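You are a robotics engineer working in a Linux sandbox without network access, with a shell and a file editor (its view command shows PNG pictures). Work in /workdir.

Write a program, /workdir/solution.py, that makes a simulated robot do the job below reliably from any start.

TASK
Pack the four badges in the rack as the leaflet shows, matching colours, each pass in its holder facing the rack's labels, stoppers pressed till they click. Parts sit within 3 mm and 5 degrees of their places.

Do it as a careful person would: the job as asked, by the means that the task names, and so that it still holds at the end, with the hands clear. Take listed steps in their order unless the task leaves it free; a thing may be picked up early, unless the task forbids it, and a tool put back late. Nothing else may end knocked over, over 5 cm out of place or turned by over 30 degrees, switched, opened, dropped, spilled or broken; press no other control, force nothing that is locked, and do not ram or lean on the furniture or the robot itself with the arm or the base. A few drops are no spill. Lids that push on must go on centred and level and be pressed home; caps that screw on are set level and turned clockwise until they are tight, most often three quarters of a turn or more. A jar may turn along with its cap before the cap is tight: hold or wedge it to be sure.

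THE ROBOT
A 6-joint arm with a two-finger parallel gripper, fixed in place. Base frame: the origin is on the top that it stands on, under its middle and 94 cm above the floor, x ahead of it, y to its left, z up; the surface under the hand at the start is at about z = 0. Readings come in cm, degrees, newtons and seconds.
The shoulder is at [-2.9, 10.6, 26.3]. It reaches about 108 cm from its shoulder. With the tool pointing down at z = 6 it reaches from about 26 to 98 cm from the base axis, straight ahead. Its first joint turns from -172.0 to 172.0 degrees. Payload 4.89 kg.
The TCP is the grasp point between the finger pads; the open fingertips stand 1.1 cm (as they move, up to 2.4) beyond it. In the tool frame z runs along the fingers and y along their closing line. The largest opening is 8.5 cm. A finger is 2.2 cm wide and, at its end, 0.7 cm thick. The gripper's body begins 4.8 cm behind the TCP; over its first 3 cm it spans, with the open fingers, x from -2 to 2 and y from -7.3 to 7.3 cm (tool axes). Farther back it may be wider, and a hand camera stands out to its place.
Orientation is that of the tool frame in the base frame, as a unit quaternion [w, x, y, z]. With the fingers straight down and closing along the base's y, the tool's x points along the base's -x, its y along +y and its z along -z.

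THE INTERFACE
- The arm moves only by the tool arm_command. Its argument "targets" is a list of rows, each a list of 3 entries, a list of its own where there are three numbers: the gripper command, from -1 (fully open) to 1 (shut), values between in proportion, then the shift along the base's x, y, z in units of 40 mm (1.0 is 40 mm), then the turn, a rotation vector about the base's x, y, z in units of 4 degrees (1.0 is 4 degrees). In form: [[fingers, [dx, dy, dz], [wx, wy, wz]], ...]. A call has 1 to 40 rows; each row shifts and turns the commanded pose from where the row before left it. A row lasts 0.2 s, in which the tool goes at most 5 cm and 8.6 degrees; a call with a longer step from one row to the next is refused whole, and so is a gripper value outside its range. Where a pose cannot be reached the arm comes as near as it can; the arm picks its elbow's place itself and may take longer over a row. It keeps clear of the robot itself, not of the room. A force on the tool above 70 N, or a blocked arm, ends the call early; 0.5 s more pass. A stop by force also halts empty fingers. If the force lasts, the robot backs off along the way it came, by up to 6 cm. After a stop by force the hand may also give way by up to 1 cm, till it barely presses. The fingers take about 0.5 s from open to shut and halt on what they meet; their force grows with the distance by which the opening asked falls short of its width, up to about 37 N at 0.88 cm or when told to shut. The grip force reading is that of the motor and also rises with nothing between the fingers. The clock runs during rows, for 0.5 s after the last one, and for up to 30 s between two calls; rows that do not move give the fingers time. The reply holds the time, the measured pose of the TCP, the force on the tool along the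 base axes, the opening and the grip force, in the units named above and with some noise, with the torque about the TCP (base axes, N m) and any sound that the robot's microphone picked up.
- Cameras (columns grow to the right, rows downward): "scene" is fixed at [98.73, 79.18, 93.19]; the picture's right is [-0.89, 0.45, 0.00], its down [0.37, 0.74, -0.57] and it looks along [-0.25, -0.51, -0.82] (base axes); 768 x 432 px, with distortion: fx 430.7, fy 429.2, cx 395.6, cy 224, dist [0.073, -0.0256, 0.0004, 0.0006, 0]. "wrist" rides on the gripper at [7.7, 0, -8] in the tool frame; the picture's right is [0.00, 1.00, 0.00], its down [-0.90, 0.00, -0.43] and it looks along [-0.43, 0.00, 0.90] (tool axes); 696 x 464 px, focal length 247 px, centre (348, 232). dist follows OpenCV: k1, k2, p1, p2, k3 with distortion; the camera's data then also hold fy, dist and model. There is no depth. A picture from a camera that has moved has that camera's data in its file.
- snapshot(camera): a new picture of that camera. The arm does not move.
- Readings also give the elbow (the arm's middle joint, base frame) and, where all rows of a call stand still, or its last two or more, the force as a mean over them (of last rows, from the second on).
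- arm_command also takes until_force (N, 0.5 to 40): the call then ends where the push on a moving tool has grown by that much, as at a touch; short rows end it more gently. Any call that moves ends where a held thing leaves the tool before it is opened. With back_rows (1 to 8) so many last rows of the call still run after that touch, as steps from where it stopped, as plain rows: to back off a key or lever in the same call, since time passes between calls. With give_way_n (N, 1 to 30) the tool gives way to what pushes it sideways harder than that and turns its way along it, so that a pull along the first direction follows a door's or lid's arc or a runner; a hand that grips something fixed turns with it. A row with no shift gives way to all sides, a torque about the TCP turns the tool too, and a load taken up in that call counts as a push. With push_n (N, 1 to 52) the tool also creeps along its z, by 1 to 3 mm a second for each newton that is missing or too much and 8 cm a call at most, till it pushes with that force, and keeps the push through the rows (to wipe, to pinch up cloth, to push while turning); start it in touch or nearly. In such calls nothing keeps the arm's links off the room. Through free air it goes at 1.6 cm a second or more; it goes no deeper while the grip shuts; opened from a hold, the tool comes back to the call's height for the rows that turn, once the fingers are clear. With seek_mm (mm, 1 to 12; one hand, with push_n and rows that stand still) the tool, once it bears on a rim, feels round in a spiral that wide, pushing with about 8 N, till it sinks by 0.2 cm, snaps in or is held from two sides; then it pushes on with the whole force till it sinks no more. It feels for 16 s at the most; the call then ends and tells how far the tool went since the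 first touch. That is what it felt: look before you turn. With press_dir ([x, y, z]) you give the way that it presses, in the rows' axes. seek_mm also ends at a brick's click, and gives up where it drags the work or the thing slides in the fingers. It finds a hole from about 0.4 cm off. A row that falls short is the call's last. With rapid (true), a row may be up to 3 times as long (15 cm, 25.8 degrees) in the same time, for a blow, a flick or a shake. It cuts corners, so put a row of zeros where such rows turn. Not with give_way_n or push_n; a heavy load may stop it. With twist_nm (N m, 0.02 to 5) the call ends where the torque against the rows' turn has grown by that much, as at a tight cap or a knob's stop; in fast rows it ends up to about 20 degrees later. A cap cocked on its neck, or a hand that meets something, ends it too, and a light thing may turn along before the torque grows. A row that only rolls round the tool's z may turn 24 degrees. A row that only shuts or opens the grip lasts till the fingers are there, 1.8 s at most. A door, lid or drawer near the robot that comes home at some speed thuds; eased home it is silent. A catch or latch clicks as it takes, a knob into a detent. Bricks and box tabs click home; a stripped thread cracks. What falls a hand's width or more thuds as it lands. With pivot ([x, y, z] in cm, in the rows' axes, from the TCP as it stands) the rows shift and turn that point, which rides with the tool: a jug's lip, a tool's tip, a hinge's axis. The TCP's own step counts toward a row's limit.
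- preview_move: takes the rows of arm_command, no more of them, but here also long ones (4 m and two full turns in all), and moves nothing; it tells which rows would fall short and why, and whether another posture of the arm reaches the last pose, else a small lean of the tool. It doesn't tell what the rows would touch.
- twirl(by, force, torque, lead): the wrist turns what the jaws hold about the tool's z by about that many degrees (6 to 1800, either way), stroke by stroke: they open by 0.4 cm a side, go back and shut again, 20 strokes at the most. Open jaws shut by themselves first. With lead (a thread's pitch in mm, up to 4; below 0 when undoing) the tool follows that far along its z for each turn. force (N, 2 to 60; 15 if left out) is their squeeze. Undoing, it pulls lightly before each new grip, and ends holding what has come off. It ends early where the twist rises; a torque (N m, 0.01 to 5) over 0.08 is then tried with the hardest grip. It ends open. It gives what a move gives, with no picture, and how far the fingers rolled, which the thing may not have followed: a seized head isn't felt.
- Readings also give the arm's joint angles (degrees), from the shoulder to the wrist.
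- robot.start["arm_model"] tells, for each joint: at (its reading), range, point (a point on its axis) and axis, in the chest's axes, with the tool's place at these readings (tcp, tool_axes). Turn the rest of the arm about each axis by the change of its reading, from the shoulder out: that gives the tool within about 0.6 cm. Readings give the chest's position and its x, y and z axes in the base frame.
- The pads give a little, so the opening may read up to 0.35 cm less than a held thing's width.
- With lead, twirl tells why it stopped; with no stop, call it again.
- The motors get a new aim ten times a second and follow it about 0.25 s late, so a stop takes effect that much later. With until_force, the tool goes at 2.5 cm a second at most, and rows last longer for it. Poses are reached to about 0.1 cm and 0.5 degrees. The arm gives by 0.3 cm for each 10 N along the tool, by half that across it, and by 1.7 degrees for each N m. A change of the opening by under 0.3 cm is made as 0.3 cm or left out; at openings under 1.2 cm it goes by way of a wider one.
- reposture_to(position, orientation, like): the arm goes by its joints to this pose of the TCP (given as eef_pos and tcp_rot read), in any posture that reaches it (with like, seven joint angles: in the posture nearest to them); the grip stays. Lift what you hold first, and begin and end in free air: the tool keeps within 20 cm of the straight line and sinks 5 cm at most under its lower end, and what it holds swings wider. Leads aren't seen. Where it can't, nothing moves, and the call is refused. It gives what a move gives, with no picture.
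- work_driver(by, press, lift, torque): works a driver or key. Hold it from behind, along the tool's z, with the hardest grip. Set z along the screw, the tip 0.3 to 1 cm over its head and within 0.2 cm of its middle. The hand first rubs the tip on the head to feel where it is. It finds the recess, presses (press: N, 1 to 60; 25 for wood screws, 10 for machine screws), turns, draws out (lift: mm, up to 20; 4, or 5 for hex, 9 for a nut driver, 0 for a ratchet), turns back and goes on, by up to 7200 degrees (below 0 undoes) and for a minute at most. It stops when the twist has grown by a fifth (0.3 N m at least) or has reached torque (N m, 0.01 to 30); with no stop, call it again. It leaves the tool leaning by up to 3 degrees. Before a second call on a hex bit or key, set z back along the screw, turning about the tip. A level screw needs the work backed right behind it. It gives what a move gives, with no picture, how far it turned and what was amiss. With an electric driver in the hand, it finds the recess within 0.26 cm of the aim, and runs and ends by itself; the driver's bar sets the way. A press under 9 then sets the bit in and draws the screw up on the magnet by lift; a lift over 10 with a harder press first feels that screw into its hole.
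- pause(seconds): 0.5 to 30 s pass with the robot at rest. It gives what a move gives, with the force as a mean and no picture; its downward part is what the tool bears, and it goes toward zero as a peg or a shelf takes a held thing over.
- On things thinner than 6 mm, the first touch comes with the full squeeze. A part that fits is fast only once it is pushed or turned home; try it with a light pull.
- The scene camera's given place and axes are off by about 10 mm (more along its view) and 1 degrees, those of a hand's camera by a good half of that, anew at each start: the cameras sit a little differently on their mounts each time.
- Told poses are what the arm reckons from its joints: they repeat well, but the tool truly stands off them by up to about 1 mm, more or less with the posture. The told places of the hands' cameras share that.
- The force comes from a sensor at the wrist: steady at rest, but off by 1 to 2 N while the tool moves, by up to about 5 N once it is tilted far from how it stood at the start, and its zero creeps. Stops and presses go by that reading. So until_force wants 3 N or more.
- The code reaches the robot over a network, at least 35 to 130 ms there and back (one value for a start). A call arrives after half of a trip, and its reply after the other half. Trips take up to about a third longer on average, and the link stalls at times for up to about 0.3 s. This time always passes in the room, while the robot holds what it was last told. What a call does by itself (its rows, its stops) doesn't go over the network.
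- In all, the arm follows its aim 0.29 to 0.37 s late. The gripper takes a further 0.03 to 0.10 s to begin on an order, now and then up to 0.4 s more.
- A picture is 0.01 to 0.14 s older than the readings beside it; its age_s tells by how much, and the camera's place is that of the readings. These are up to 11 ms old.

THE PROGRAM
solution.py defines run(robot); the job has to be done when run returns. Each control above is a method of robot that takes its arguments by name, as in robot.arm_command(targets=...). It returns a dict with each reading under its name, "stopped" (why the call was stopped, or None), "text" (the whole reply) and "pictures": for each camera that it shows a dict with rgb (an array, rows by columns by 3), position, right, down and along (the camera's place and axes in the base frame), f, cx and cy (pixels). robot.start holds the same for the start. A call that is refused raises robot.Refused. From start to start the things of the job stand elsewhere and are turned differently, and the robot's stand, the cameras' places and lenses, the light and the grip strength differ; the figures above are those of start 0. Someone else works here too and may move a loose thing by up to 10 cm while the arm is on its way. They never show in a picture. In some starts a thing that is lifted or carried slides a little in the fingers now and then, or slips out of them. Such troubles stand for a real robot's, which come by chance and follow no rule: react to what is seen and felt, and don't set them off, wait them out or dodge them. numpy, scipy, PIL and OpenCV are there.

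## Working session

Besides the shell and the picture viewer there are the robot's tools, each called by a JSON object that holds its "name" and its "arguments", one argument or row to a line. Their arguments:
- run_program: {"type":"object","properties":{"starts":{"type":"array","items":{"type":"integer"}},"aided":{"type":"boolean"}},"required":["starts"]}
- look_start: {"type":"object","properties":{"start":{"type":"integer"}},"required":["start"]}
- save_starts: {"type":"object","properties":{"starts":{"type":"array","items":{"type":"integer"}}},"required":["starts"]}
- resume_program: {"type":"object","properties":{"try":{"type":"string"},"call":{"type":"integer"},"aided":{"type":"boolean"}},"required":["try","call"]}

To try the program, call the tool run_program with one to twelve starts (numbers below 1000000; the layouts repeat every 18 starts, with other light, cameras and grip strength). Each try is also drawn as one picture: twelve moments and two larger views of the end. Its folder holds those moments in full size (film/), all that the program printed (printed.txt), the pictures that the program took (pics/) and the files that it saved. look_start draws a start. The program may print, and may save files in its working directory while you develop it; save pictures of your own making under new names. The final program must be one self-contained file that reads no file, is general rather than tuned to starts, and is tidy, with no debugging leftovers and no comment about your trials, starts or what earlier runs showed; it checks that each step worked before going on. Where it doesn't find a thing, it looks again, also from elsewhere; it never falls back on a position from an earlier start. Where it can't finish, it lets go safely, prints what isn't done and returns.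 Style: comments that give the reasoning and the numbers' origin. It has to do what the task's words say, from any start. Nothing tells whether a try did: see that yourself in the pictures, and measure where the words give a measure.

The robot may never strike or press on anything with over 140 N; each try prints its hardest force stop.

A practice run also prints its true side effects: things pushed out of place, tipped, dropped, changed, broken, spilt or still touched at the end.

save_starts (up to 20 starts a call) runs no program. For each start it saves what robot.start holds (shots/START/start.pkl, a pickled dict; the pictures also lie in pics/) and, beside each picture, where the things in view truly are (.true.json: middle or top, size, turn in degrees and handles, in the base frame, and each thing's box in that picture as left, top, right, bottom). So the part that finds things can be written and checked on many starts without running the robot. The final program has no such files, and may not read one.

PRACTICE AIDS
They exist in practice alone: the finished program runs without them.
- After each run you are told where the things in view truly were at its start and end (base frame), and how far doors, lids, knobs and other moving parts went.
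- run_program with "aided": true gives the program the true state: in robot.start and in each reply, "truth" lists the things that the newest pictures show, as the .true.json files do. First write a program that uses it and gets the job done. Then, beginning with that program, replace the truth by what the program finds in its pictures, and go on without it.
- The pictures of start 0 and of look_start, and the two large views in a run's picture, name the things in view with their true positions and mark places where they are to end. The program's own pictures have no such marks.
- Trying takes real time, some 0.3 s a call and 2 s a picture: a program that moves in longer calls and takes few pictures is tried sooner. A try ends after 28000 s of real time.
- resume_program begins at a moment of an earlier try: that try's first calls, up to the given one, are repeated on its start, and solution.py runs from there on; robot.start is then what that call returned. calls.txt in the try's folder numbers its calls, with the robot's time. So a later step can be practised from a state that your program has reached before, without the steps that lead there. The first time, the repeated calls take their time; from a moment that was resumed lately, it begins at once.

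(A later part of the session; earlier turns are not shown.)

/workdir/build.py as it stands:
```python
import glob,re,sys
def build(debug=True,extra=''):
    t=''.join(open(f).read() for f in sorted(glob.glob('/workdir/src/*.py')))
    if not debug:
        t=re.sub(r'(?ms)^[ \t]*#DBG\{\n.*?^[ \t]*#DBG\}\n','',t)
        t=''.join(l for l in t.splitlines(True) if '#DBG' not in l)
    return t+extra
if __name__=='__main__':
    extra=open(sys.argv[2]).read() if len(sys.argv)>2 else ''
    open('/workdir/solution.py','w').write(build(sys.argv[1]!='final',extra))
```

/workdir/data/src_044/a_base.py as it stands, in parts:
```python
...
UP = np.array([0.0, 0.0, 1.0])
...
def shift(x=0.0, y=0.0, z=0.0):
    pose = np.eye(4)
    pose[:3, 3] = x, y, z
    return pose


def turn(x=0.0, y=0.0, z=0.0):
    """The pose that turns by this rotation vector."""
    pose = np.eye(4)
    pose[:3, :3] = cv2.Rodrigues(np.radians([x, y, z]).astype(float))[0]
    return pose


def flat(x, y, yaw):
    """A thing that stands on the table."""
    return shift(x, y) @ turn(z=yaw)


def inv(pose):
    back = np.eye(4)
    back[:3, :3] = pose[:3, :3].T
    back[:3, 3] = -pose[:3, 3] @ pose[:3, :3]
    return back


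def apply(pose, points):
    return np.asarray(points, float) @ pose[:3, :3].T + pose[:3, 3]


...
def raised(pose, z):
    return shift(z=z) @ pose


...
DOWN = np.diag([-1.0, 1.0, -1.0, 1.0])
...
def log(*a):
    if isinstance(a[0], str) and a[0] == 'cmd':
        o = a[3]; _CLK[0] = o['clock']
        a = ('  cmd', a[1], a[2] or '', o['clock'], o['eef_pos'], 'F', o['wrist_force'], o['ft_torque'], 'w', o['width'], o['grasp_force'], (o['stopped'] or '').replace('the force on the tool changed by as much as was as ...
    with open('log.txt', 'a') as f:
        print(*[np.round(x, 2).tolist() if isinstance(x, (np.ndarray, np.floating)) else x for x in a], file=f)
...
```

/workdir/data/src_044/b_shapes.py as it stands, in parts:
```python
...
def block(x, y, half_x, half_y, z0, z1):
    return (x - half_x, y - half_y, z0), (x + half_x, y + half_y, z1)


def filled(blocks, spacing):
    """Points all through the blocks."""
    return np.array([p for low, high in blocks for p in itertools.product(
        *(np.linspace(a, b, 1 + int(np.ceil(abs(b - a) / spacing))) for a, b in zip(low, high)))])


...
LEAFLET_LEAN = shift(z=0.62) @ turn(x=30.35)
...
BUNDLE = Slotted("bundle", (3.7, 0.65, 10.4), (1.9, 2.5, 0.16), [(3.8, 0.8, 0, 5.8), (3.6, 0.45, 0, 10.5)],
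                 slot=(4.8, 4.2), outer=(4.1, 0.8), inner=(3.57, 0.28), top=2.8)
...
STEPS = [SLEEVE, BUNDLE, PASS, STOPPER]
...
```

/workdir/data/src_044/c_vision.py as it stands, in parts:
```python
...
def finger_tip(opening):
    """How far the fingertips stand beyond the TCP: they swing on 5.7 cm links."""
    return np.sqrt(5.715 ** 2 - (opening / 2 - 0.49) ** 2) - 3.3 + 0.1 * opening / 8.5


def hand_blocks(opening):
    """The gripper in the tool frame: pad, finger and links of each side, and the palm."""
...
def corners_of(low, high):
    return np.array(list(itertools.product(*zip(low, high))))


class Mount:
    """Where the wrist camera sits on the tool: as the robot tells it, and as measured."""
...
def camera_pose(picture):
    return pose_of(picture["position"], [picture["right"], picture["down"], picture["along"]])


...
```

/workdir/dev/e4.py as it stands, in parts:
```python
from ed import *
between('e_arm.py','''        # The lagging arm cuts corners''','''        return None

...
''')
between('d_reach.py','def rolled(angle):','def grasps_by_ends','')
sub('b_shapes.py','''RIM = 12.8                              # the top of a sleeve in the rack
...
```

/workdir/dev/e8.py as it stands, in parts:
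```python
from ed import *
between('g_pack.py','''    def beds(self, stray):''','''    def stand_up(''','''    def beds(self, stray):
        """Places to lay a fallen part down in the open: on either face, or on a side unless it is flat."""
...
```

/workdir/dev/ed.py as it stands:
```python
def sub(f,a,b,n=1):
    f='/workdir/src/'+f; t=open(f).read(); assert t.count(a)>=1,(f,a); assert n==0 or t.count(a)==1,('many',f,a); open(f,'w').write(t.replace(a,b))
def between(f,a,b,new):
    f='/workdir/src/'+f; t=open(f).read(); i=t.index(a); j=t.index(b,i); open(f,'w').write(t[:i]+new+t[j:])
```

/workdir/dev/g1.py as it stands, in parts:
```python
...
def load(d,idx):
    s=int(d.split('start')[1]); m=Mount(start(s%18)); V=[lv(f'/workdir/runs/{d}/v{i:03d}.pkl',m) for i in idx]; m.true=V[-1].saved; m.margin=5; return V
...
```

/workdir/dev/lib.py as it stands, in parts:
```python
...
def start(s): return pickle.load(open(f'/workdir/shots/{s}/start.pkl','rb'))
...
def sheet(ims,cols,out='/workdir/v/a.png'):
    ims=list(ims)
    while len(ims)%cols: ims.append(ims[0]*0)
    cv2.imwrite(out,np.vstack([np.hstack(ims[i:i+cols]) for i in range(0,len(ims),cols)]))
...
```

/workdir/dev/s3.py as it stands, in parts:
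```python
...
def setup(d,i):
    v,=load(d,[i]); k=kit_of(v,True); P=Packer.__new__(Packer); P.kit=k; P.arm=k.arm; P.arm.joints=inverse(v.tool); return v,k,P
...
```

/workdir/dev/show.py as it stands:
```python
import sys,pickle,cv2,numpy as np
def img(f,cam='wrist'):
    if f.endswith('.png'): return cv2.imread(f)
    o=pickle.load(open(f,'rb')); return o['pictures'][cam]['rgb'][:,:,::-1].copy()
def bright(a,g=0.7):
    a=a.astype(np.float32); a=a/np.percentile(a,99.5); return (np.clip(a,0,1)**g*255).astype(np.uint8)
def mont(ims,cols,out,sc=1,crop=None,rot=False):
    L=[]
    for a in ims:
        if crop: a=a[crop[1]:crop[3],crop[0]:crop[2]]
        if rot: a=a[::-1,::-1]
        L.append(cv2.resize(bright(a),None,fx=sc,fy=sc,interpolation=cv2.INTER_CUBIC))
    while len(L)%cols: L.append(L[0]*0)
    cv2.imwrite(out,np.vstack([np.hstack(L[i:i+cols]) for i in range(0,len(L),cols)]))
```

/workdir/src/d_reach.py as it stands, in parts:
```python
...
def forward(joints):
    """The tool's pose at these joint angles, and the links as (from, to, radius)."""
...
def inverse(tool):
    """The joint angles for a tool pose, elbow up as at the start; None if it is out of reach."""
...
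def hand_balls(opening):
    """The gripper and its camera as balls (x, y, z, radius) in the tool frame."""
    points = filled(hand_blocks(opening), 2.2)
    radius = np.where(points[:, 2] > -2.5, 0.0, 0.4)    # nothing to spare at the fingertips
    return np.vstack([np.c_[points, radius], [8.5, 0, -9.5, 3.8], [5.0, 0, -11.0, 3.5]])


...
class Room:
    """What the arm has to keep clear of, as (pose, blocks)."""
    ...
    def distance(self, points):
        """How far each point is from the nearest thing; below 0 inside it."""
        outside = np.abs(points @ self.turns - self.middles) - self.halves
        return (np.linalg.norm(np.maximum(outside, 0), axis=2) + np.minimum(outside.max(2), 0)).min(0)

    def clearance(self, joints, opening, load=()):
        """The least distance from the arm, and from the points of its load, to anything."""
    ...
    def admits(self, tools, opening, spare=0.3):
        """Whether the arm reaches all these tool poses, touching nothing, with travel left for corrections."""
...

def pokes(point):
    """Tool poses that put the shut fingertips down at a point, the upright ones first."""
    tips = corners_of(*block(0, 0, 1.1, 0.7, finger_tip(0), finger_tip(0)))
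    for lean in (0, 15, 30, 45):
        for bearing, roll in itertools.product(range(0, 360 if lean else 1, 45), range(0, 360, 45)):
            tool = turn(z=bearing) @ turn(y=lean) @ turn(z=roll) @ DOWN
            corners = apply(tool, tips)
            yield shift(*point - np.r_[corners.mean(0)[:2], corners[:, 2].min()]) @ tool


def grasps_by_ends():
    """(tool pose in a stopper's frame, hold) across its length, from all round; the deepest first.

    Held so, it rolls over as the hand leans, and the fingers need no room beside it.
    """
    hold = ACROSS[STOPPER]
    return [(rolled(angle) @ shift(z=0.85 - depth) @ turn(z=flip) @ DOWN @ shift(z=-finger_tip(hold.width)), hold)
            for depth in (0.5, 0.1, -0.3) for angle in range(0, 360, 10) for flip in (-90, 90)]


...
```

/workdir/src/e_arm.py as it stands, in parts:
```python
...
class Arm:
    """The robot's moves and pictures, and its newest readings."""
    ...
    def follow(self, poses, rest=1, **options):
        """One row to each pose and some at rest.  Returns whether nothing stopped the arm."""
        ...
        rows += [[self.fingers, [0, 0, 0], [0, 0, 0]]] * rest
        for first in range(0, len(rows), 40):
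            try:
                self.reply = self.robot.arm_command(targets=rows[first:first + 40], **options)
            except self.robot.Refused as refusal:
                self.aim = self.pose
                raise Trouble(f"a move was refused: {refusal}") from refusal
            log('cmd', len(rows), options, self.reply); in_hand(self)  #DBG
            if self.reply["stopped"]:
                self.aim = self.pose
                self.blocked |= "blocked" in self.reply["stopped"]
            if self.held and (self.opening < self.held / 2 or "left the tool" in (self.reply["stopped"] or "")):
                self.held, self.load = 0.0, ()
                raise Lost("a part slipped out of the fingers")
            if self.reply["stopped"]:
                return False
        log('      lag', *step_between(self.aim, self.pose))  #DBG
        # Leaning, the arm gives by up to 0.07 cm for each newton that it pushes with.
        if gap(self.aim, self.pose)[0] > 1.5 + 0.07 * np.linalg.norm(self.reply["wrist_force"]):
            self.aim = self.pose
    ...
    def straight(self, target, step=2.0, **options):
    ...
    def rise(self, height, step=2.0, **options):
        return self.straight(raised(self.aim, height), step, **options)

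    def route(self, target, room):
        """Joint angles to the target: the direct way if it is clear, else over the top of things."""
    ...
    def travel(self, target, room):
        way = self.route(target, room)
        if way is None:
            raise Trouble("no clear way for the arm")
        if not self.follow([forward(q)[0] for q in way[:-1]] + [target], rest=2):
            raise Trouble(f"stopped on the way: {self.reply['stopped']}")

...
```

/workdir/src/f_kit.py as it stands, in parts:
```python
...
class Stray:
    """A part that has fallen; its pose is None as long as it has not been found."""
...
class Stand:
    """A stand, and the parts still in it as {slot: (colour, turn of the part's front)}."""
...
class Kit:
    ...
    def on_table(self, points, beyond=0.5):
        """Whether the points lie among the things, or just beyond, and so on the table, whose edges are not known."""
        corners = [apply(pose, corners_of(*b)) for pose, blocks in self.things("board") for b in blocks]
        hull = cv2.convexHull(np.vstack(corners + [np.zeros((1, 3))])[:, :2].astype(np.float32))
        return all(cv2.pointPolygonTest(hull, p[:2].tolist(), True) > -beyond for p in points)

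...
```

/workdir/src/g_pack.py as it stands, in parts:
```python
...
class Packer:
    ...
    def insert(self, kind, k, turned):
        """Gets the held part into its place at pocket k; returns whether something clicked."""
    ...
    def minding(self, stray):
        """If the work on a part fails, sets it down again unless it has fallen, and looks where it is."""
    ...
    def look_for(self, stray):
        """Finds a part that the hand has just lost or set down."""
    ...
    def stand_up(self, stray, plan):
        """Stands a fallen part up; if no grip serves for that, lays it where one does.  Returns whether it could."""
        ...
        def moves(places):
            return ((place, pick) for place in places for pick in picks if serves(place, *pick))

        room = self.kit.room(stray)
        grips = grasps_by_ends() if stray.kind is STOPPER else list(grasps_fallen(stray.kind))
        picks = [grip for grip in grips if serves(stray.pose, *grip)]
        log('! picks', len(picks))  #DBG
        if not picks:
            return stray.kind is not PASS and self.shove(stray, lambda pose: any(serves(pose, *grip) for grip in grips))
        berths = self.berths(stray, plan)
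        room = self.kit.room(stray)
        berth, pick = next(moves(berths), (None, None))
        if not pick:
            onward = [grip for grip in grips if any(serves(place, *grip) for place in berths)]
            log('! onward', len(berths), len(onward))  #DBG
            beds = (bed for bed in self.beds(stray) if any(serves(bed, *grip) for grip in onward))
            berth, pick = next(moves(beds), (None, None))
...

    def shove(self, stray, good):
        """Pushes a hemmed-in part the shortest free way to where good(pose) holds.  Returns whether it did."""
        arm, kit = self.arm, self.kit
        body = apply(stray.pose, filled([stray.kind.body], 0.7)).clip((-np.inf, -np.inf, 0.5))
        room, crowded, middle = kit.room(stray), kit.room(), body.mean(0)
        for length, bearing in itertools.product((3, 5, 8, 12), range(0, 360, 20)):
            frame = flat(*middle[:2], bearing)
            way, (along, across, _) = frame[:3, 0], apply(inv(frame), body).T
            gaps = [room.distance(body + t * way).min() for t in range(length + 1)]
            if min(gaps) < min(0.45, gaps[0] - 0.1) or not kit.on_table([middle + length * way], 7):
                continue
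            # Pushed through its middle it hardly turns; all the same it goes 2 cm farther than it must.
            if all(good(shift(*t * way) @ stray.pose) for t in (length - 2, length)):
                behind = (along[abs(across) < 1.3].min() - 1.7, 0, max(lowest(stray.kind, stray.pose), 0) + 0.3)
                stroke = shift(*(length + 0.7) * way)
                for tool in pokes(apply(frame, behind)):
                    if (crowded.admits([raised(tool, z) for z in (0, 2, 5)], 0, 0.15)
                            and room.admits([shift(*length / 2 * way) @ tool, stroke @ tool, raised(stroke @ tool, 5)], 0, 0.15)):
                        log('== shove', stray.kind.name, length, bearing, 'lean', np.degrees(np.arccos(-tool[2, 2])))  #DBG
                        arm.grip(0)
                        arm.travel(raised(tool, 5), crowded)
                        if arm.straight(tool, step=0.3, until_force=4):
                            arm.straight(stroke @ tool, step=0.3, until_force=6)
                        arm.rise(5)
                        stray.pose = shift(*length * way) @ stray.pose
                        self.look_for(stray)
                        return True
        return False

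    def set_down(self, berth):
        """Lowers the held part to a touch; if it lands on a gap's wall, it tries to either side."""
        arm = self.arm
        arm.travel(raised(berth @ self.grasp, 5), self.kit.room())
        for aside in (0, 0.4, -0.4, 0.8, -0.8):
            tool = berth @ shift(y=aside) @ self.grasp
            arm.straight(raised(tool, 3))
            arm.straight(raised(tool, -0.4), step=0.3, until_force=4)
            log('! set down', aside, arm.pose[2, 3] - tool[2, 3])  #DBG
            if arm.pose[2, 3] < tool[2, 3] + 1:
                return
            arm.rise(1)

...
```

```bash
cd /workdir/dev && python - <<'E'
from ed import *
between('g_pack.py','    def shove(self','    def set_down(self','''    def drag(self, stray, good):
        """Draws a hemmed-in part, under the shut fingertips, the shortest free way to where good(pose) holds.

        Returns whether it did.  Pressed with 8 N, a part follows them to within a tenth of the way.
        """
        arm, kit, kind, pose = self.arm, self.kit, stray.kind, stray.pose
        room, body = kit.room(stray), apply(pose, filled([kind.body], 0.7)).clip((-np.inf, -np.inf, 0.5))
        # A bundle rests on its lanyard, which is below its middle.
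        spots = apply(pose, [(x, 0, 4.25 if kind is BUNDLE else kind.size[2] / 2) for x in (0, -2, 2)])
        tools = [tool for lean in (0, 15, 30) for spot in spots for tool in pokes(spot + kind.size[1] * UP, lean)
                 if body[:, 2].max() < 5 and room.admits([tool, raised(tool, 5)], 0)]
        for length, bearing in itertools.product((3, 5, 8, 12) if tools else (), range(0, 360, 20)):
            strokes = [shift(*apply(turn(z=bearing), (t, 0, 0))) for t in range(length + 1)]
            gaps = [room.distance(apply(stroke, body)).min() for stroke in strokes]
            if (min(gaps) < min(0.45, gaps[0] - 0.1) or not kit.on_table(apply(strokes[-1], spots), 7)
                    or not all(good(stroke @ pose) for stroke in strokes[-2:])):
                continue
            for tool in tools:
                if room.admits([stroke @ tool for stroke in strokes] + [raised(strokes[-1] @ tool, 5)], 0):
                    log('== drag', kind.name, length, bearing, 'lean', np.degrees(np.arccos(-tool[2, 2])))  #DBG
                    with self.minding(stray):
                        arm.grip(0)
                        arm.travel(raised(tool, 5), kit.room())
                        if not arm.straight(raised(tool, -0.8), step=0.2, until_force=4):
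                            arm.follow([], rest=4, push_n=8, press_dir=[0, 0, -1])
                            arm.straight(strokes[-1] @ arm.aim, step=0.3, push_n=8, press_dir=[0, 0, -1])
                            stray.pose = strokes[-1] @ pose
                        arm.rise(5)
                    self.look_for(stray)
                    return True
        return False

''')
sub('g_pack.py','self.shove(stray,','self.drag(stray,')
between('d_reach.py','def pokes(','def grasps_by_ends','''def pokes(point, lean):
    """Tool poses that put the shut fingertips down on a point, with the hand leaning every way."""
    tips = corners_of(*block(0, 0, 1.1, 0.7, finger_tip(0), finger_tip(0)))
    for bearing, roll in itertools.product(range(0, 360 if lean else 1, 45), range(0, 360, 30)):
        tool = turn(z=bearing) @ turn(y=lean) @ turn(z=roll) @ DOWN
        corners = apply(tool, tips)
        yield shift(*point - corners[corners[:, 2] < corners[:, 2].min() + 0.05].mean(0)) @ tool


''')
sub('e_arm.py','''            if self.reply["stopped"]:
                self.aim = self.pose
                self.blocked |= "blocked" in self.reply["stopped"]
''','''            if self.reply["stopped"] or "push_n" in options:    # then the robot has set the aim itself
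                self.aim = self.pose
                self.blocked |= "blocked" in (self.reply["stopped"] or "")
''')
E
cat > /tmp/t2.py <<'E'
import sys; sys.path.insert(0,'/workdir/dev')
from s3 import *
n=len(glob.glob('/workdir/runs/044_start103/v*.pkl'))
v,k,P=setup('044_start103',n-2)
s=k.strays[0]
class E(Exception): pass
def grip(o): raise E
P.arm.grip=grip
t=time.time()
try: print(P.stand_up(s,None))
except E: print('chosen')
print(time.time()-t); print(open('/tmp/log.txt').read()[-100:])
room=k.room(s)
for lean in (0,15,30,45):
  for x in (0,-2,2):
    T=[t for t in pokes(apply(s.pose,(x,0,4.25))+.65*UP,lean) if inverse(t) is not None]
    print(lean,x,len(T),sum(room.admits([t,raised(t,5)],0) for t in T), sum(room.admits([t,raised(t,5),shift(y=3)@t,shift(y=3,z=5)@t],0) for t in T))
E
python /tmp/t2.py
```

```text
chosen
1.5227723121643066
95] to [63.08, 12.97, 93.95] [3.34, 0.78, -150.0] lean 40.0
! picks 0
== drag bundle 3 80 lean 30.0

0 0 0 0 0
0 -2 0 0 0
0 2 0 0 0
15 0 0 0 0
15 -2 0 0 0
15 2 2 0 0
30 0 33 10 1
30 -2 25 6 2
30 2 35 3 0
45 0 35 3 0
45 -2 34 3 0
45 2 36 0 0
```

```bash
cd /workdir && cat > dev/x9.py <<'E'

_Packer = Packer
def Packer(robot):
    told = Mount(pickle.load(open('/workdir/shots/0/start.pkl', 'rb')))
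    Mount.__init__ = lambda self, s: self.__dict__.update(told.__dict__)
    P = _Packer(robot); o = pickle.load(open('/workdir/runs/' + STATE, 'rb')); s = o['state']; k = P.kit
    P.arm.mount.true, P.arm.mount.margin = o['mount'], 5
    k.rack, k.leaflet, k.stoppers, k.packed, k.labels, k.explored = s['rack'], s['leaflet'], s['stoppers'], s['packed'], s['labels'], True
    for K in STEPS[:3]:
        k.stands[K] = Stand(K, s['stands'][K.name][0]); k.stands[K].parts = s['stands'][K.name][1]
    for n, c, p in s['strays']:
        t = Stray({K.name: K for K in STEPS}[n], c); t.pose = p; t.fresh = True; t.spot = p[:3, 3]; k.strays.append(t)
    P.arm.fingers = 1.0
    return P
E
(echo "STATE='044_start103/v087.pkl'"; cat dev/x9.py) > dev/x9a.py; python build.py dbg dev/x9a.py
```

```text
(no output)
```

{"name": "resume_program", "arguments": {
  "try": "044_start103",
  "call": 273,
  "aided": true
}}

```text
start 103: the program ran to its end; ended at 2491 s after 403 calls; force stops 0; side effects: none; picture: runs/048_start103/film.png
truly, at the start (base frame, cm): clear badge sleeve middle [70.5, -12.7, 6.8], turned 74.0 degrees; orange lanyard bundle middle [74.7, 60.3, 6.2], turned 82.0 degrees; visitor pass middle [77.0, 40.5, 5.3], turned 72.0 degrees; clear badge sleeve middle [73.4, -2.5, 6.8], turned 74.0 degrees; black lanyard bundle middle [83.1, 59.1, 6.2], turned 82.0 degrees; staff pass middle [71.3, 42.3, 5.3], turned 72.0 degrees; clear badge sleeve middle [63.2, -10.7, 6.8], turned 74.0 degrees; blue lanyard bundle middle [76.1, 69.8, 6.2], turned 82.0 degrees; contractor pass middle [74.7, 33.3, 5.3], turned 72.0 degrees; clear badge sleeve middle [66.1, -0.5, 6.8], turned 74.0 degrees; green lanyard bundle middle [84.4, 68.6, 6.2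], turned 82.0 degrees; press pass middle [69.3, 35.0, 5.3], turned 72.0 degrees; sleeve stopper middle [59.2, 39.7, 0.9], turned 4.0 degrees; sleeve stopper middle [94.6, -5.3, 0.9], turned -93.0 degrees; sleeve stopper middle [72.7, 20.3, 0.9], turned 13.0 degrees; sleeve stopper middle [60.1, 10.9, 0.9], turned -90.0 degrees
truly, at the end (base frame, cm): clear badge sleeve middle [85.2, 24.8, 7.0], turned 90.0 degrees; orange lanyard bundle middle [85.2, 14.5, 6.7], turned 90.0 degrees; visitor pass middle [77.0, 40.5, 5.3], turned 72.0 degrees; clear badge sleeve middle [85.4, 46.0, 7.4], turned 90.0 degrees; black lanyard bundle middle [87.4, 57.6, 0.6], turned 106.0 degrees; staff pass middle [71.3, 42.3, 5.3], turned 72.0 degrees; clear badge sleeve middle [85.1, 35.2, 7.0], turned 90.0 degrees; blue lanyard bundle middle [85.0, 35.3, 6.7], turned 90.0 degrees; contractor pass middle [74.7, 33.3, 5.3], turned 72.0 degrees; clear badge sleeve middle [85.1, 14.4, 7.0], turned 90.0 degrees; green lanyard bundle middle [85.6, 46.0, 7.1], turned 90.0 degrees; press pass middle [69.3, 35.0, 5.3], turned 72.0 degrees; sleeve stopper middle [59.2, 39.7, 0.9], turned 4.0 degrees; sleeve stopper middle [94.6, -5.3, 0.9], turned -93.0 degrees; sleeve stopper middle [72.7, 20.3, 0.9], turned 13.0 degrees; sleeve stopper middle [60.1, 10.9, 0.9], turned -90.0 degrees
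Stopped: too many tries at one part
Not done: badge 1 of 4 lacks its pass, stopper
Not done: badge 2 of 4 lacks its bundle, pass, stopper
Not done: badge 3 of 4 lacks its pass, stopper
Not done: badge 4 of 4 lacks its pass, stopper
```

```bash
cd /workdir && grep -E "^==|^!|TRUE" runs/048_start103/log.txt | grep -v tracked | cut -c1-150 | head -24; grep -A22 -m1 "== drag" runs/048_start103/log.txt | cut -c1-200
```

```text
! picks 0
== drag bundle 3 80 lean 30.0
! lost [86.29, 60.52, 10.67] []
! picks 0
== drag bundle 3 80 lean 30.0
! lost [86.32, 60.53, 10.45] [('black lanyar', [87.4, 57.6, 0.6], 90)]
! picks 0
== drag bundle 3 80 lean 30.0
! lost [86.27, 60.43, 10.54] [('clear badge ', [85.3, 45.9, 7.3], 5), ('black lanyar', [87.4, 57.6, 0.6], 90), ('green lanyar', [85.2, 45.9, 7.0], 5)]
! picks 0
== drag bundle 3 80 lean 30.0
! lost [86.35, 60.53, 9.92] [('clear badge ', [85.4, 46.0, 7.4], 6), ('black lanyar', [87.4, 57.6, 0.6], 90), ('green lanyar', [85.6, 46.0, 7.1], 8)]
! picks 0
== drag bundle 3 80 lean 30.0
! lost [86.33, 60.51, 9.96] [('clear badge ', [85.4, 46.0, 7.4], 6), ('black lanyar', [87.4, 57.6, 0.6], 90), ('green lanyar', [85.6, 46.0, 7.1], 8)]
! picks 0
== drag bundle 3 80 lean 30.0
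! lost [86.32, 60.5, 9.59] [('clear badge ', [85.4, 46.0, 7.4], 6), ('black lanyar', [87.4, 57.6, 0.6], 90), ('green lanyar', [85.6, 46.0, 7.1], 8)]
! picks 0
== drag bundle 3 80 lean 30.0
! lost [86.3, 60.49, 9.56] [('clear badge ', [85.4, 46.0, 7.4], 6), ('black lanyar', [87.4, 57.6, 0.6], 90), ('green lanyar', [85.6, 46.0, 7.1], 8)]
! picks 0
== drag bundle 3 80 lean 30.0
! lost [86.33, 60.47, 9.89] [('clear badge ', [85.4, 46.0, 7.4], 6), ('black lanyar', [87.4, 57.6, 0.6], 90), ('green lanyar', [85.6, 46.0, 7.1], 8)]
== drag bundle 3 80 lean 30.0
  cmd 2  734.9 [84.56, 50.94, 29.97] F [-0.3, 1.6, 1.0] [-0.36, -0.02, 0.03] w 0.0 28.7  
      lag [0.0, 0.01, -0.01] [0.02, 0.11, 0.03]
  cmd 38  743.6 [85.78, 57.56, 8.96] F [-0.2, 2.3, 0.4] [-0.36, 0.0, -0.09] w 0.0 28.3  
      lag [-0.02, 0.03, 0.01] [-0.09, -0.0, 0.13]
  cmd 31 {'until_force': 4} 746.9 [85.81, 57.56, 7.0] F [-2.0, 2.2, 2.6] [-0.48, -0.12, -0.19] w 0.0 28.2 stopped in row 13: touch 
  cmd 4 {'push_n': 8, 'press_dir': [0, 0, -1]} 748.4 [85.84, 57.53, 6.87] F [-1.8, 1.7, 7.6] [-0.8, 0.02, -0.18] w 0.0 28.6  
      lag [0.0, 0.0, 0.0] [0.0, 0.0, 0.0]
  cmd 11 {'push_n': 8, 'press_dir': [0, 0, -1]} 751.2 [86.33, 60.5, 5.77] F [-0.6, 0.8, 1.7] [-0.24, 0.01, -0.04] w 0.0 28.9  
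      lag [0.0, 0.0, 0.0] [0.0, 0.0, 0.0]
  cmd 4  752.8 [86.29, 60.52, 10.67] F [-0.8, 1.2, 0.8] [-0.24, -0.04, -0.08] w 0.0 29.0  
      lag [-0.04, 0.02, -0.1] [0.0, 0.0, 0.0]
! lost [86.29, 60.52, 10.67] []
  cmd 6  754.6 [86.29, 60.55, 18.63] F [-1.6, 0.8, 0.6] [-0.18, -0.14, -0.11] w 0.0 28.2  
      lag [-0.03, 0.04, -0.11] [0.0, 0.0, 0.0]
  cmd 39  764.4 [70.76, 68.07, 27.26] F [0.3, 0.5, -0.6] [-0.08, 0.02, 0.0] w 0.0 28.8  
      lag [0.01, -0.01, -0.08] [0.13, 0.09, -0.05]
look 0 track bundle [70.75, 68.03, 27.29]
  cmd 37  773.1 [77.43, 48.76, 29.36] F [0.3, 1.3, 0.6] [-0.21, 0.03, 0.03] w 0.0 29.5  
      lag [-0.01, -0.07, -0.01] [0.15, 0.04, 0.06]
look 1 track bundle [77.45, 48.79, 29.41]
  cmd 32  780.8 [77.4, 49.93, 29.32] F [0.2, 0.5, -0.2] [-0.08, 0.01, 0.02] w 0.0 29.3  
      lag [0.05, 0.02, -0.06] [-0.09, 0.14, -0.19]
```

```bash
cd /workdir/dev && cat > /tmp/t2.py <<'E'
import sys; sys.path.insert(0,'/workdir/dev')
from s3 import *
n=len(glob.glob('/workdir/runs/044_start103/v*.pkl'))
v,k,P=setup('044_start103',n-2)
s=k.strays[0]
class E(Exception): pass
got={}
P.arm.grip=lambda o:None
def travel(t,r): got['t']=t; raise E
P.arm.travel=travel
try: print(P.stand_up(s,None))
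except E: print('chosen')
T=raised(got['t'],-5); print(T); room=k.room(s)
for z in (0,1,2,3,4,5):
    t=raised(T,z); q=inverse(t); hb=hand_balls(0); d=room.distance(apply(t,hb[:,:3]))-hb[:,3]
    D=filled(hand_blocks(0),0.4); dd=room.distance(apply(t,D))
    print(z,round(room.clearance(q,0),2),hb[d.argmin()],apply(t,hb[d.argmin(),:3]),'dense',dd.min().round(2),D[dd.argmin()])
    for a,b,r in forward(q)[1][-3:]: print('      link',(room.distance(np.linspace(a,b,30))-r).min().round(2),a,b)
t=raised(T,7.0-T[2,3]); print('sleeve corners in tool frame',apply(inv(t),[(84,49.8,12.8),(86.1,49.8,12.8)]))
E
python /tmp/t2.py; ls ../runs/048_start103/film
```

```text
chosen
[[-0.31  0.88  0.35 85.8 ]
 [ 0.92  0.18  0.35 57.53]
 [ 0.25  0.43 -0.87  3.95]
 [ 0.    0.    0.    1.  ]]
0 0.39 [-3.8  0.  -9.   0.4] [83.78 50.86 10.79] dense 1.06 [-3.8 -0.2 -9. ]
      link 6.56 [75.67 31.92 20.12] [69.32 45.18 20.12]
      link 6.5 [67.74 44.42 19.16] [77.24 48.97 24.9 ]
      link 0.37 [76.54 48.27 26.64] [82.02 53.75 13.21]
1 0.59 [-3.8  0.  -9.   0.4] [83.78 50.86 11.79] dense 1.06 [-3.8 -0.2 -9. ]
      link 7.56 [75.67 31.92 21.12] [69.32 45.18 21.12]
      link 7.42 [67.74 44.42 20.16] [77.24 48.97 25.9 ]
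      link 0.59 [76.54 48.27 27.64] [82.02 53.75 14.21]
2 0.67 [-3.8  0.  -9.   0.4] [83.78 50.86 12.79] dense 1.06 [-3.8 -0.2 -9. ]
      link 8.43 [75.67 31.92 22.12] [69.32 45.18 22.12]
      link 8.35 [67.74 44.42 21.16] [77.24 48.97 26.9 ]
      link 0.99 [76.54 48.27 28.64] [82.02 53.75 15.21]
3 1.06 [-3.8  0.  -9.   0.4] [83.78 50.86 13.79] dense 1.26 [-3.8  -0.6  -8.62]
      link 9.19 [75.67 31.92 23.12] [69.32 45.18 23.12]
      link 9.3 [67.74 44.42 22.16] [77.24 48.97 27.9 ]
      link 1.54 [76.54 48.27 29.64] [82.02 53.75 16.21]
4 1.4 [-3.8 -1.9 -6.9  0.4] [82.85 51.26 12.15] dense 1.51 [-3.8  -1.   -7.47]
      link 9.99 [75.67 31.92 24.12] [69.32 45.18 24.12]
      link 10.25 [67.74 44.42 23.16] [77.24 48.97 28.9 ]
      link 2.21 [76.54 48.27 30.64] [82.02 53.75 17.21]
5 1.43 [-3.8 -1.9 -6.9  0.4] [82.85 51.26 13.15] dense 1.75 [-3.8  -1.4  -6.71]
      link 10.81 [75.67 31.92 25.12] [69.32 45.18 25.12]
      link 11.21 [67.74 44.42 24.16] [77.24 48.97 29.9 ]
      link 2.96 [76.54 48.27 31.64] [82.02 53.75 18.21]
sleeve corners in tool frame [[-5.1  -0.45 -8.39]
 [-5.74  1.41 -7.65]]
00_731s.png
01_815s.png
02_912s.png
03_1019s.png
04_1148s.png
05_1281s.png
06_1501s.png
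07_1671s.png
08_1859s.png
09_2070s.png
10_2305s.png
11_2491s.png
```

```bash
cd /workdir && cat > dev/x8.py <<'E'

def run(robot):
    Mount.__init__ = lambda self, s: None
    arm = Arm(robot)
    arm.grip(0)
    room = Room([(flat(84.94, 30, -90), [block(0, 0, 20, 1.1, 0, 12.8)]), (flat(52.47, 19.23, -90.58) @ LEAFLET_LEAN, [block(0, -0.25, 21.8, 0.25, 0, 29.9)])])
    pic = robot.snapshot(camera="scene")["pictures"]["scene"]; cam = camera_pose(pic)
    print(cam)
    n = 0
    for d in (45, 55, 65, 75):
        for roll in (0, 90):
            # tool z across the picture, tool y (or x) along the view
            for a in range(0, 360, 15):
                T = cam @ shift(0, 0, d) @ turn(z=a) @ turn(x=90) @ turn(z=roll) @ shift(z=8)
                if T[2, 2] < -0.2 and room.admits([T], 0, 2) and arm.route(T, room):
                    arm.travel(T, room); o = robot.snapshot(camera="scene")["pictures"]["scene"]
                    pickle.dump((o, arm.pose), open(f'h{n}.pkl', 'wb')); print(n, d, roll, a); n += 1
                    break
        if n >= 3: break
E
python build.py dbg dev/x8.py
```

```text
(no output)
```

{"name": "resume_program", "arguments": {
  "try": "044_start103",
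  "call": 273,
  "aided": true
}}

```text
start 103: the program ran to its end; ended at 750 s after 10 calls; force stops 0; side effects: none; picture: runs/049_start103/film.png
truly, at the start (base frame, cm): clear badge sleeve middle [70.5, -12.7, 6.8], turned 74.0 degrees; orange lanyard bundle middle [74.7, 60.3, 6.2], turned 82.0 degrees; visitor pass middle [77.0, 40.5, 5.3], turned 72.0 degrees; clear badge sleeve middle [73.4, -2.5, 6.8], turned 74.0 degrees; black lanyard bundle middle [83.1, 59.1, 6.2], turned 82.0 degrees; staff pass middle [71.3, 42.3, 5.3], turned 72.0 degrees; clear badge sleeve middle [63.2, -10.7, 6.8], turned 74.0 degrees; blue lanyard bundle middle [76.1, 69.8, 6.2], turned 82.0 degrees; contractor pass middle [74.7, 33.3, 5.3], turned 72.0 degrees; clear badge sleeve middle [66.1, -0.5, 6.8], turned 74.0 degrees; green lanyard bundle middle [84.4, 68.6, 6.2], turned 82.0 degrees; press pass middle [69.3, 35.0, 5.3], turned 72.0 degrees; sleeve stopper middle [59.2, 39.7, 0.9], turned 4.0 degrees; sleeve stopper middle [94.6, -5.3, 0.9], turned -93.0 degrees; sleeve stopper middle [72.7, 20.3, 0.9], turned 13.0 degrees; sleeve stopper middle [60.1, 10.9, 0.9], turned -90.0 degrees
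truly, at the end (base frame, cm): clear badge sleeve middle [85.1, 24.8, 7.0], turned 90.0 degrees; orange lanyard bundle middle [85.2, 14.5, 6.7], turned 90.0 degrees; visitor pass middle [77.0, 40.5, 5.3], turned 72.0 degrees; clear badge sleeve middle [85.1, 45.6, 7.0], turned 90.0 degrees; black lanyard bundle middle [87.4, 57.6, 0.6], turned 106.0 degrees; staff pass middle [71.3, 42.3, 5.3], turned 72.0 degrees; clear badge sleeve middle [85.1, 35.2, 7.0], turned 90.0 degrees; blue lanyard bundle middle [85.0, 35.3, 6.7], turned 90.0 degrees; contractor pass middle [74.7, 33.3, 5.3], turned 72.0 degrees; clear badge sleeve middle [85.1, 14.4, 7.0], turned 90.0 degrees; green lanyard bundle middle [85.0, 45.7, 6.7], turned 90.0 degrees; press pass middle [69.3, 35.0, 5.3], turned 72.0 degrees; sleeve stopper middle [59.2, 39.7, 0.9], turned 4.0 degrees; sleeve stopper middle [94.6, -5.3, 0.9], turned -93.0 degrees; sleeve stopper middle [72.7, 20.3, 0.9], turned 13.0 degrees; sleeve stopper middle [60.1, 10.9, 0.9], turned -90.0 degrees
[[ 8.34658708e-01  4.55165938e-01 -3.10110964e-01  1.00630000e+02]
 [ 5.50767501e-01 -6.89760727e-01  4.69984361e-01 -4.07500000e+01]
 [ 1.85085171e-05 -5.63075580e-01 -8.26405404e-01  1.01270000e+02]
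 [ 0.00000000e+00  0.00000000e+00  0.00000000e+00  1.00000000e+00]]
0 45 0 120
1 45 90 120
2 55 0 120
3 55 90 120
```

```bash
cd /workdir/dev && cat > /tmp/t4.py <<'E'
from lib import *
ims=[]
for n in (0,1):
    o,T=pickle.load(open(f'/workdir/runs/049_start103/h{n}.pkl','rb')); cam=camera_pose(o); sc=3
    im=cv2.resize(bright(o['rgb'][:,:,::-1]),None,fx=sc,fy=sc,interpolation=cv2.INTER_CUBIC)
    def pr(P):
        c=apply(inv(cam)@T,P); return (c[...,:2]/c[...,2:]*o['f']+(o['cx'],o['cy'])+.5)*sc
    ax=0 if n==0 else 1
    for z in range(-20,3,2):
        for x in range(-8,13,2):
            p=[0,0,z]; p[ax]=x; q=pr([p])[0]; cv2.circle(im,tuple(q.astype(int)),2 if x else 3,(0,255,0) if z%10 else (0,0,255),-1)
    c=pr([(0,0,-8)])[0].astype(int); ims.append(im[max(c[1]-450,0):][:900,max(c[0]-450,0):][:,:900])
sheet(ims,2)
E
PYTHONPATH=. python /tmp/t4.py
```

```text
Traceback (most recent call last):
  File "/tmp/t4.py", line 1, in <module>
    from lib import *
  File "/workdir/dev/lib.py", line 4, in <module>
    exec(compile(build.build(),'sol','exec'))
    ~~~~^^^^^^^^^^^^^^^^^^^^^^^^^^^^^^^^^^^^^
  File "sol", line 12, in <module>
    im=cv2.resize(bright(v.rgb[:,:,::-1]),None,fx=sc,fy=sc,interpolation=cv2.INTER_CUBIC)
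    ^^^^^^
ModuleNotFoundError: No module named 'cv2'
```

View /workdir/v/a.png

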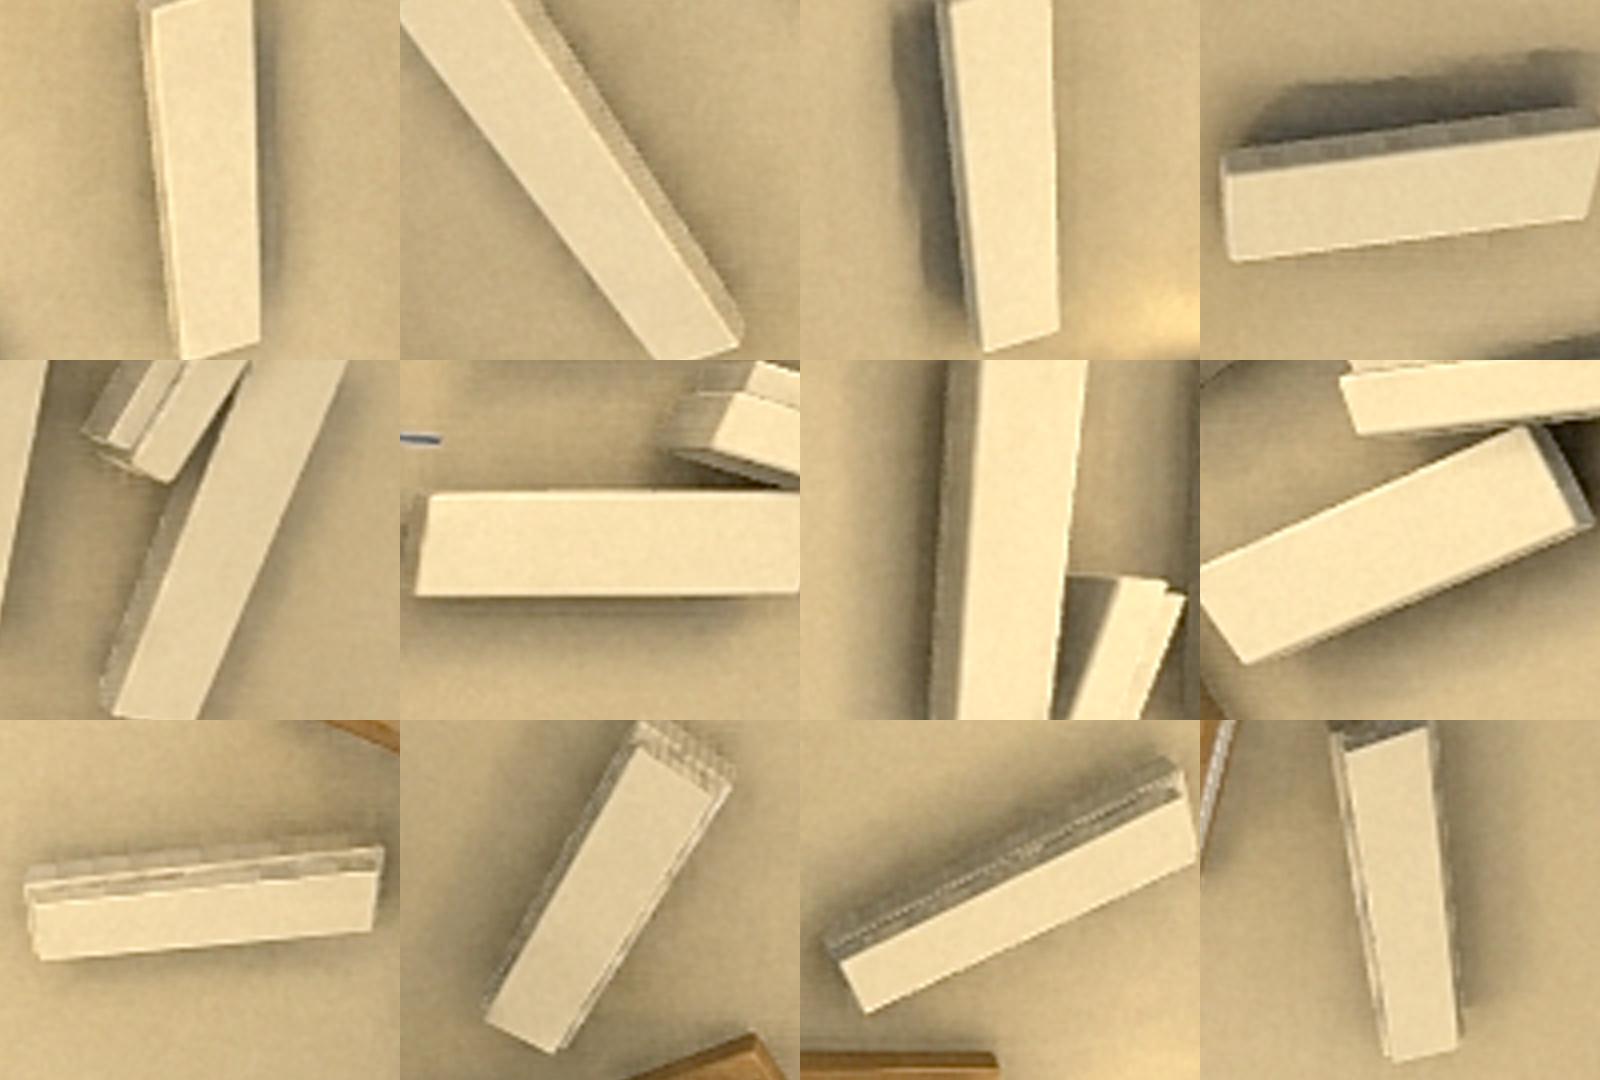

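```bash
cd /workdir/dev && cp /tmp/t4.py t4.py && python t4.py && echo ok
```

```text
ok
```

View /workdir/v/a.png

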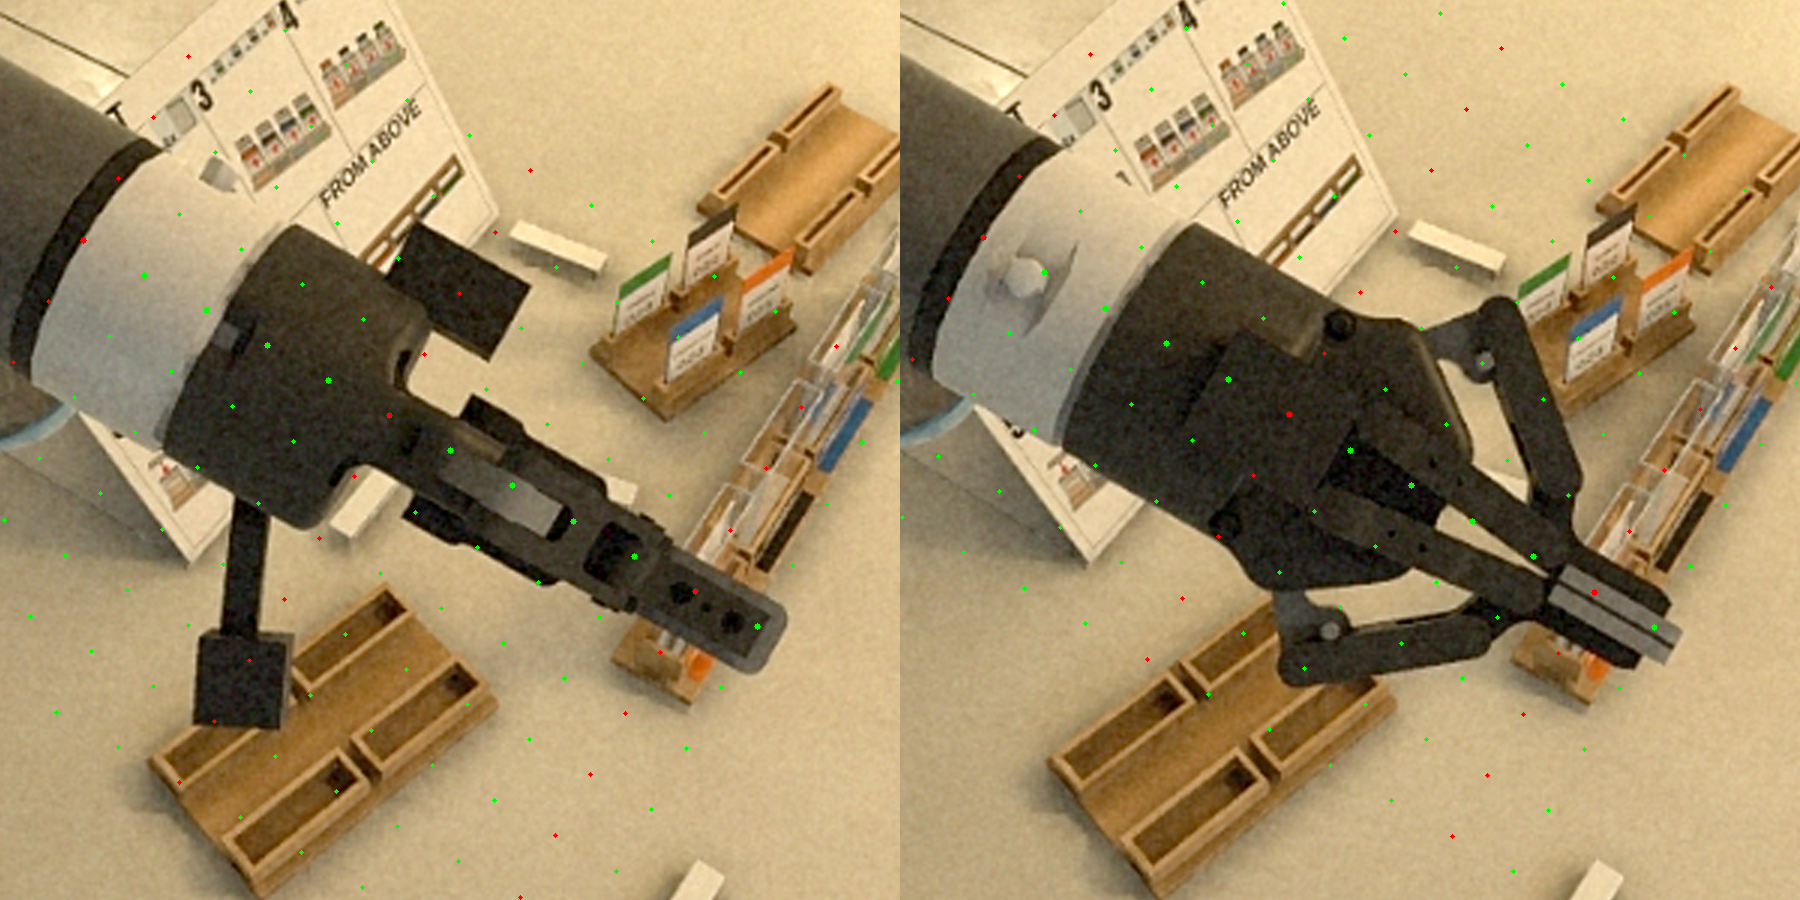

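```bash
cd /workdir && sed -n '/^class View/,/def project/p' src/c_vision.py; cat dev/sim.py | head -60
```

```text
class View:
    """A wrist picture, with the tool's pose and the opening at which it was taken."""

    def __init__(self, picture, opening, mount):
        self.rgb, self.opening, self.mount = picture["rgb"], opening, mount
        self.tool = camera_pose(picture) @ inv(mount.told)
        self.f = picture["f"]
        self.centre = np.array([picture["cx"], picture["cy"]]) - 0.5    # pixel middles are whole
        # The square root evens out the grain between light and dark.
        self.image = cv2.GaussianBlur(np.sqrt(self.rgb.astype(np.float32) + 4), (0, 0), 0.6)
        rows = cv2.blur(self.image, (1, 5))
        self.grain = float(np.median(np.linalg.norm(np.diff(rows[::3], axis=1), axis=2)))
        self._free = None

    @property
    def camera(self):
        return self.tool @ self.mount.true

    def pixels(self, in_camera):
        return in_camera[..., :2] / np.maximum(in_camera[..., 2:], 0.5) * self.f + self.centre

    def project(self, points):
# dry run of the planning alone, with a kinematic mock robot and the true layout
from lib import *
import faulthandler; faulthandler.dump_traceback_later(500,exit=True)
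import os; os.makedirs('/tmp/dry',exist_ok=True); C=pickle.load(open('/workdir/dev/cal2.pkl','rb')); os.chdir('/tmp/dry')
LF={int(d.split('start')[1])%18:p for d,p in pickle.load(open('/workdir/data/leaflets.pkl','rb')).items() if 'start47' not in d}
G=globals(); LINES=[]
def log(*a):
    if isinstance(a[0],str) and a[0].startswith(('==','TROUBLE','! setback')): LINES.append(' '.join(str(np.round(x,0).tolist() if isinstance(x,(np.ndarray,np.floating)) else x) for x in a))
class Mock:
    def __init__(s,n):
        s.start=start(n); s.r=dict(s.start); s.T=shift(*s.r['eef_pos'])@DOWN; s.rows=0; s.width=None; s.h=s.l=99; s.tilt=0; s.B=Room([(LF[n]@LEAFLET_LEAN,[block(0, -0.25, 21.8, 0.25, 0, 29.9)])]); s.B.turns,s.B.middles,s.B.halves=s.B.turns[-1:],s.B.middles[-1:],s.B.halves[-1:]
    def arm_command(s,targets,**kw):
        if kw.get('until_force')==12 and len(targets)>8 and targets[0][1][2]<-0.03 and s.width: targets=targets[:-5]
        for g,d,w in targets:
            assert np.linalg.norm(d)*4<5 and np.linalg.norm(w)*4<8.6,(d,w)
            p=s.T[:3,3]+np.array(d)*4; s.T=turn(*np.array(w)*4)@s.T; s.T[:3,3]=p; s.rows+=1
            if s.width and lib._P[0].arm.held: s.tilt=max(s.tilt,np.degrees(np.arccos(min(1,(s.T@inv(lib._P[0].grasp))[2,2]))))
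            q=inverse(s.T); assert q is not None,s.T
            a=np.radians(q[0]+90); s.h=min(s.h,s.B.distance((SHOULDER+15.8*np.array([np.cos(a),np.sin(a),0]))[None])[0]-6); s.l=min(s.l,min((s.B.distance(np.linspace(a,b,18))-r).min() for a,b,r in forward(q)[1]))
        x,y,z,w=Rotation.from_matrix(s.T[:3,:3]).as_quat()
        s.r=dict(s.r,eef_pos=s.T[:3,3].tolist(),tcp_rot=[w,x,y,z],width=max((1-g)*4.25,s.width or 0),stopped=None,heard='snap'); s.r['joint angles']=np.insert(q,2,0)
        return s.r
class FakeFit:
    def __init__(s,v,shape,pose,*a,**k): s.pose=pose; s.support=1
Fit=FakeFit; search=lambda v,sh,c,r,yaws,*a,**k:[(1,flat(c[0],c[1],np.mean(yaws)))]
import lib; tparts=lib.tparts; lib.confirm=lambda v,sh,pose,*a,**k:(None if sh is RACK and os.environ.get('ALL') else pose); lib.relocate=lambda v,sh,pose,*a,**k:(len(v)<2 and LINES.append(f'== RACKVIEWS {len(v)}')) or FakeFit(v,sh,pose); lib.locate=lambda v,sh,pose,*a,**k:FakeFit(v,sh,pose); lib.in_hand=lambda a:None; lib.slid_sleeve=lambda v,p:None; lib.Fit=Fit; lib.search=search; lib.log=log; lib.tcheck=lambda *a:None
Arm.look=lambda s:None; Mock.Refused=KeyError
_take=Packer.take
def take(s,pose,grasp,hold,*a,**k): s.arm.robot.width=hold.width; _take(s,pose,grasp,hold,*a,**k)
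Packer.take=take
_pr=Packer.press
Packer.press=lambda s,o,h,f:(_pr(s,o,h,f),h+0.3+f/30)[1]
_lg=Packer.let_go
def let_go(s,h): s.arm.robot.width=0; _lg(s,h)
Packer.let_go=let_go
Kit.spot_stoppers=lambda s,v,near,r:s.stoppers.append(shift(*(0.4*unit(SHOULDER[:2]-near[:2,3])*(r==10)))@near)
for n in map(int,sys.argv[1:]) if sys.argv[1:] else range(18):
    def explore(k):
        k.arm.straight(raised(k.arm.pose,45-k.arm.pose[2,3]),step=4); k.sweep(52,58,[a for a in range(90,-91,-30) if a+30>=azimuth_of(C[n][1])+15]); a=k.roll_views(C[n][1][:3,3],32); h=k.arm.pose[2,3]
        _,k.rack,_=C[n]; k.leaflet=LF[n]; k.labels=list(COLOURS); k.stoppers=[flat(*xyy(p)) for p in tparts(truth(n),'stopper')]
        for K in STEPS[:3]: k.stands[K]=Stand(K,tstand(n,K.name))
        for K,cs in ((PASS,'black orange green blue'),(BUNDLE,'blue green orange black')): k.stands[K].parts={sl:(c,0) for sl,c in zip(K.slots,cs.split())}
        k.explored=True; ends=sorted((apply(k.rack,(x,0,0)) for x in (-7,7)),key=np.linalg.norm); b=k.roll_views(ends[0],17)
        if len(a)+len(b)<8 or h>32.5 or k.arm.pose[2,3]>17.5: LINES.append(f'== rolls {len(a)} {h:.0f} {len(b)} {k.arm.pose[2,3]:.0f}')
    def study(k,K):
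        st=k.stands[K]; v=sum((k.look_at(apply(st.pose,(0,0,5)),yaw_of(st.pose)+y,30,28,9*st.pose[:3,0]) for y in (-90,90)),[])
        st.studied=True
        if len(v)<2: LINES.append(f'== study {K.name} {len(v)}')
    Kit.explore=explore; lib.tparts=lambda *a:(tparts(*a) if len(a)>1 else [(dict(centre=(0,0,0)),np.eye(4))]); Kit.study=study; LINES.clear(); r=Mock(n); t0=time.time(); run(r)
    print(n,r.rows,f'h{r.h:.1f} l{r.l:.1f} T{r.tilt:.0f}',f'{time.time()-t0:.0f}s',*[l[3:].replace('take ','').replace('pocket ','p').replace('.0','').replace(', ',',').replace('lean ','L').replace('bundle','B').replace('sleeve','S') for l in LINES if not ('take' in l) or os.environ.get('V')],sep='|',flush=True)
```

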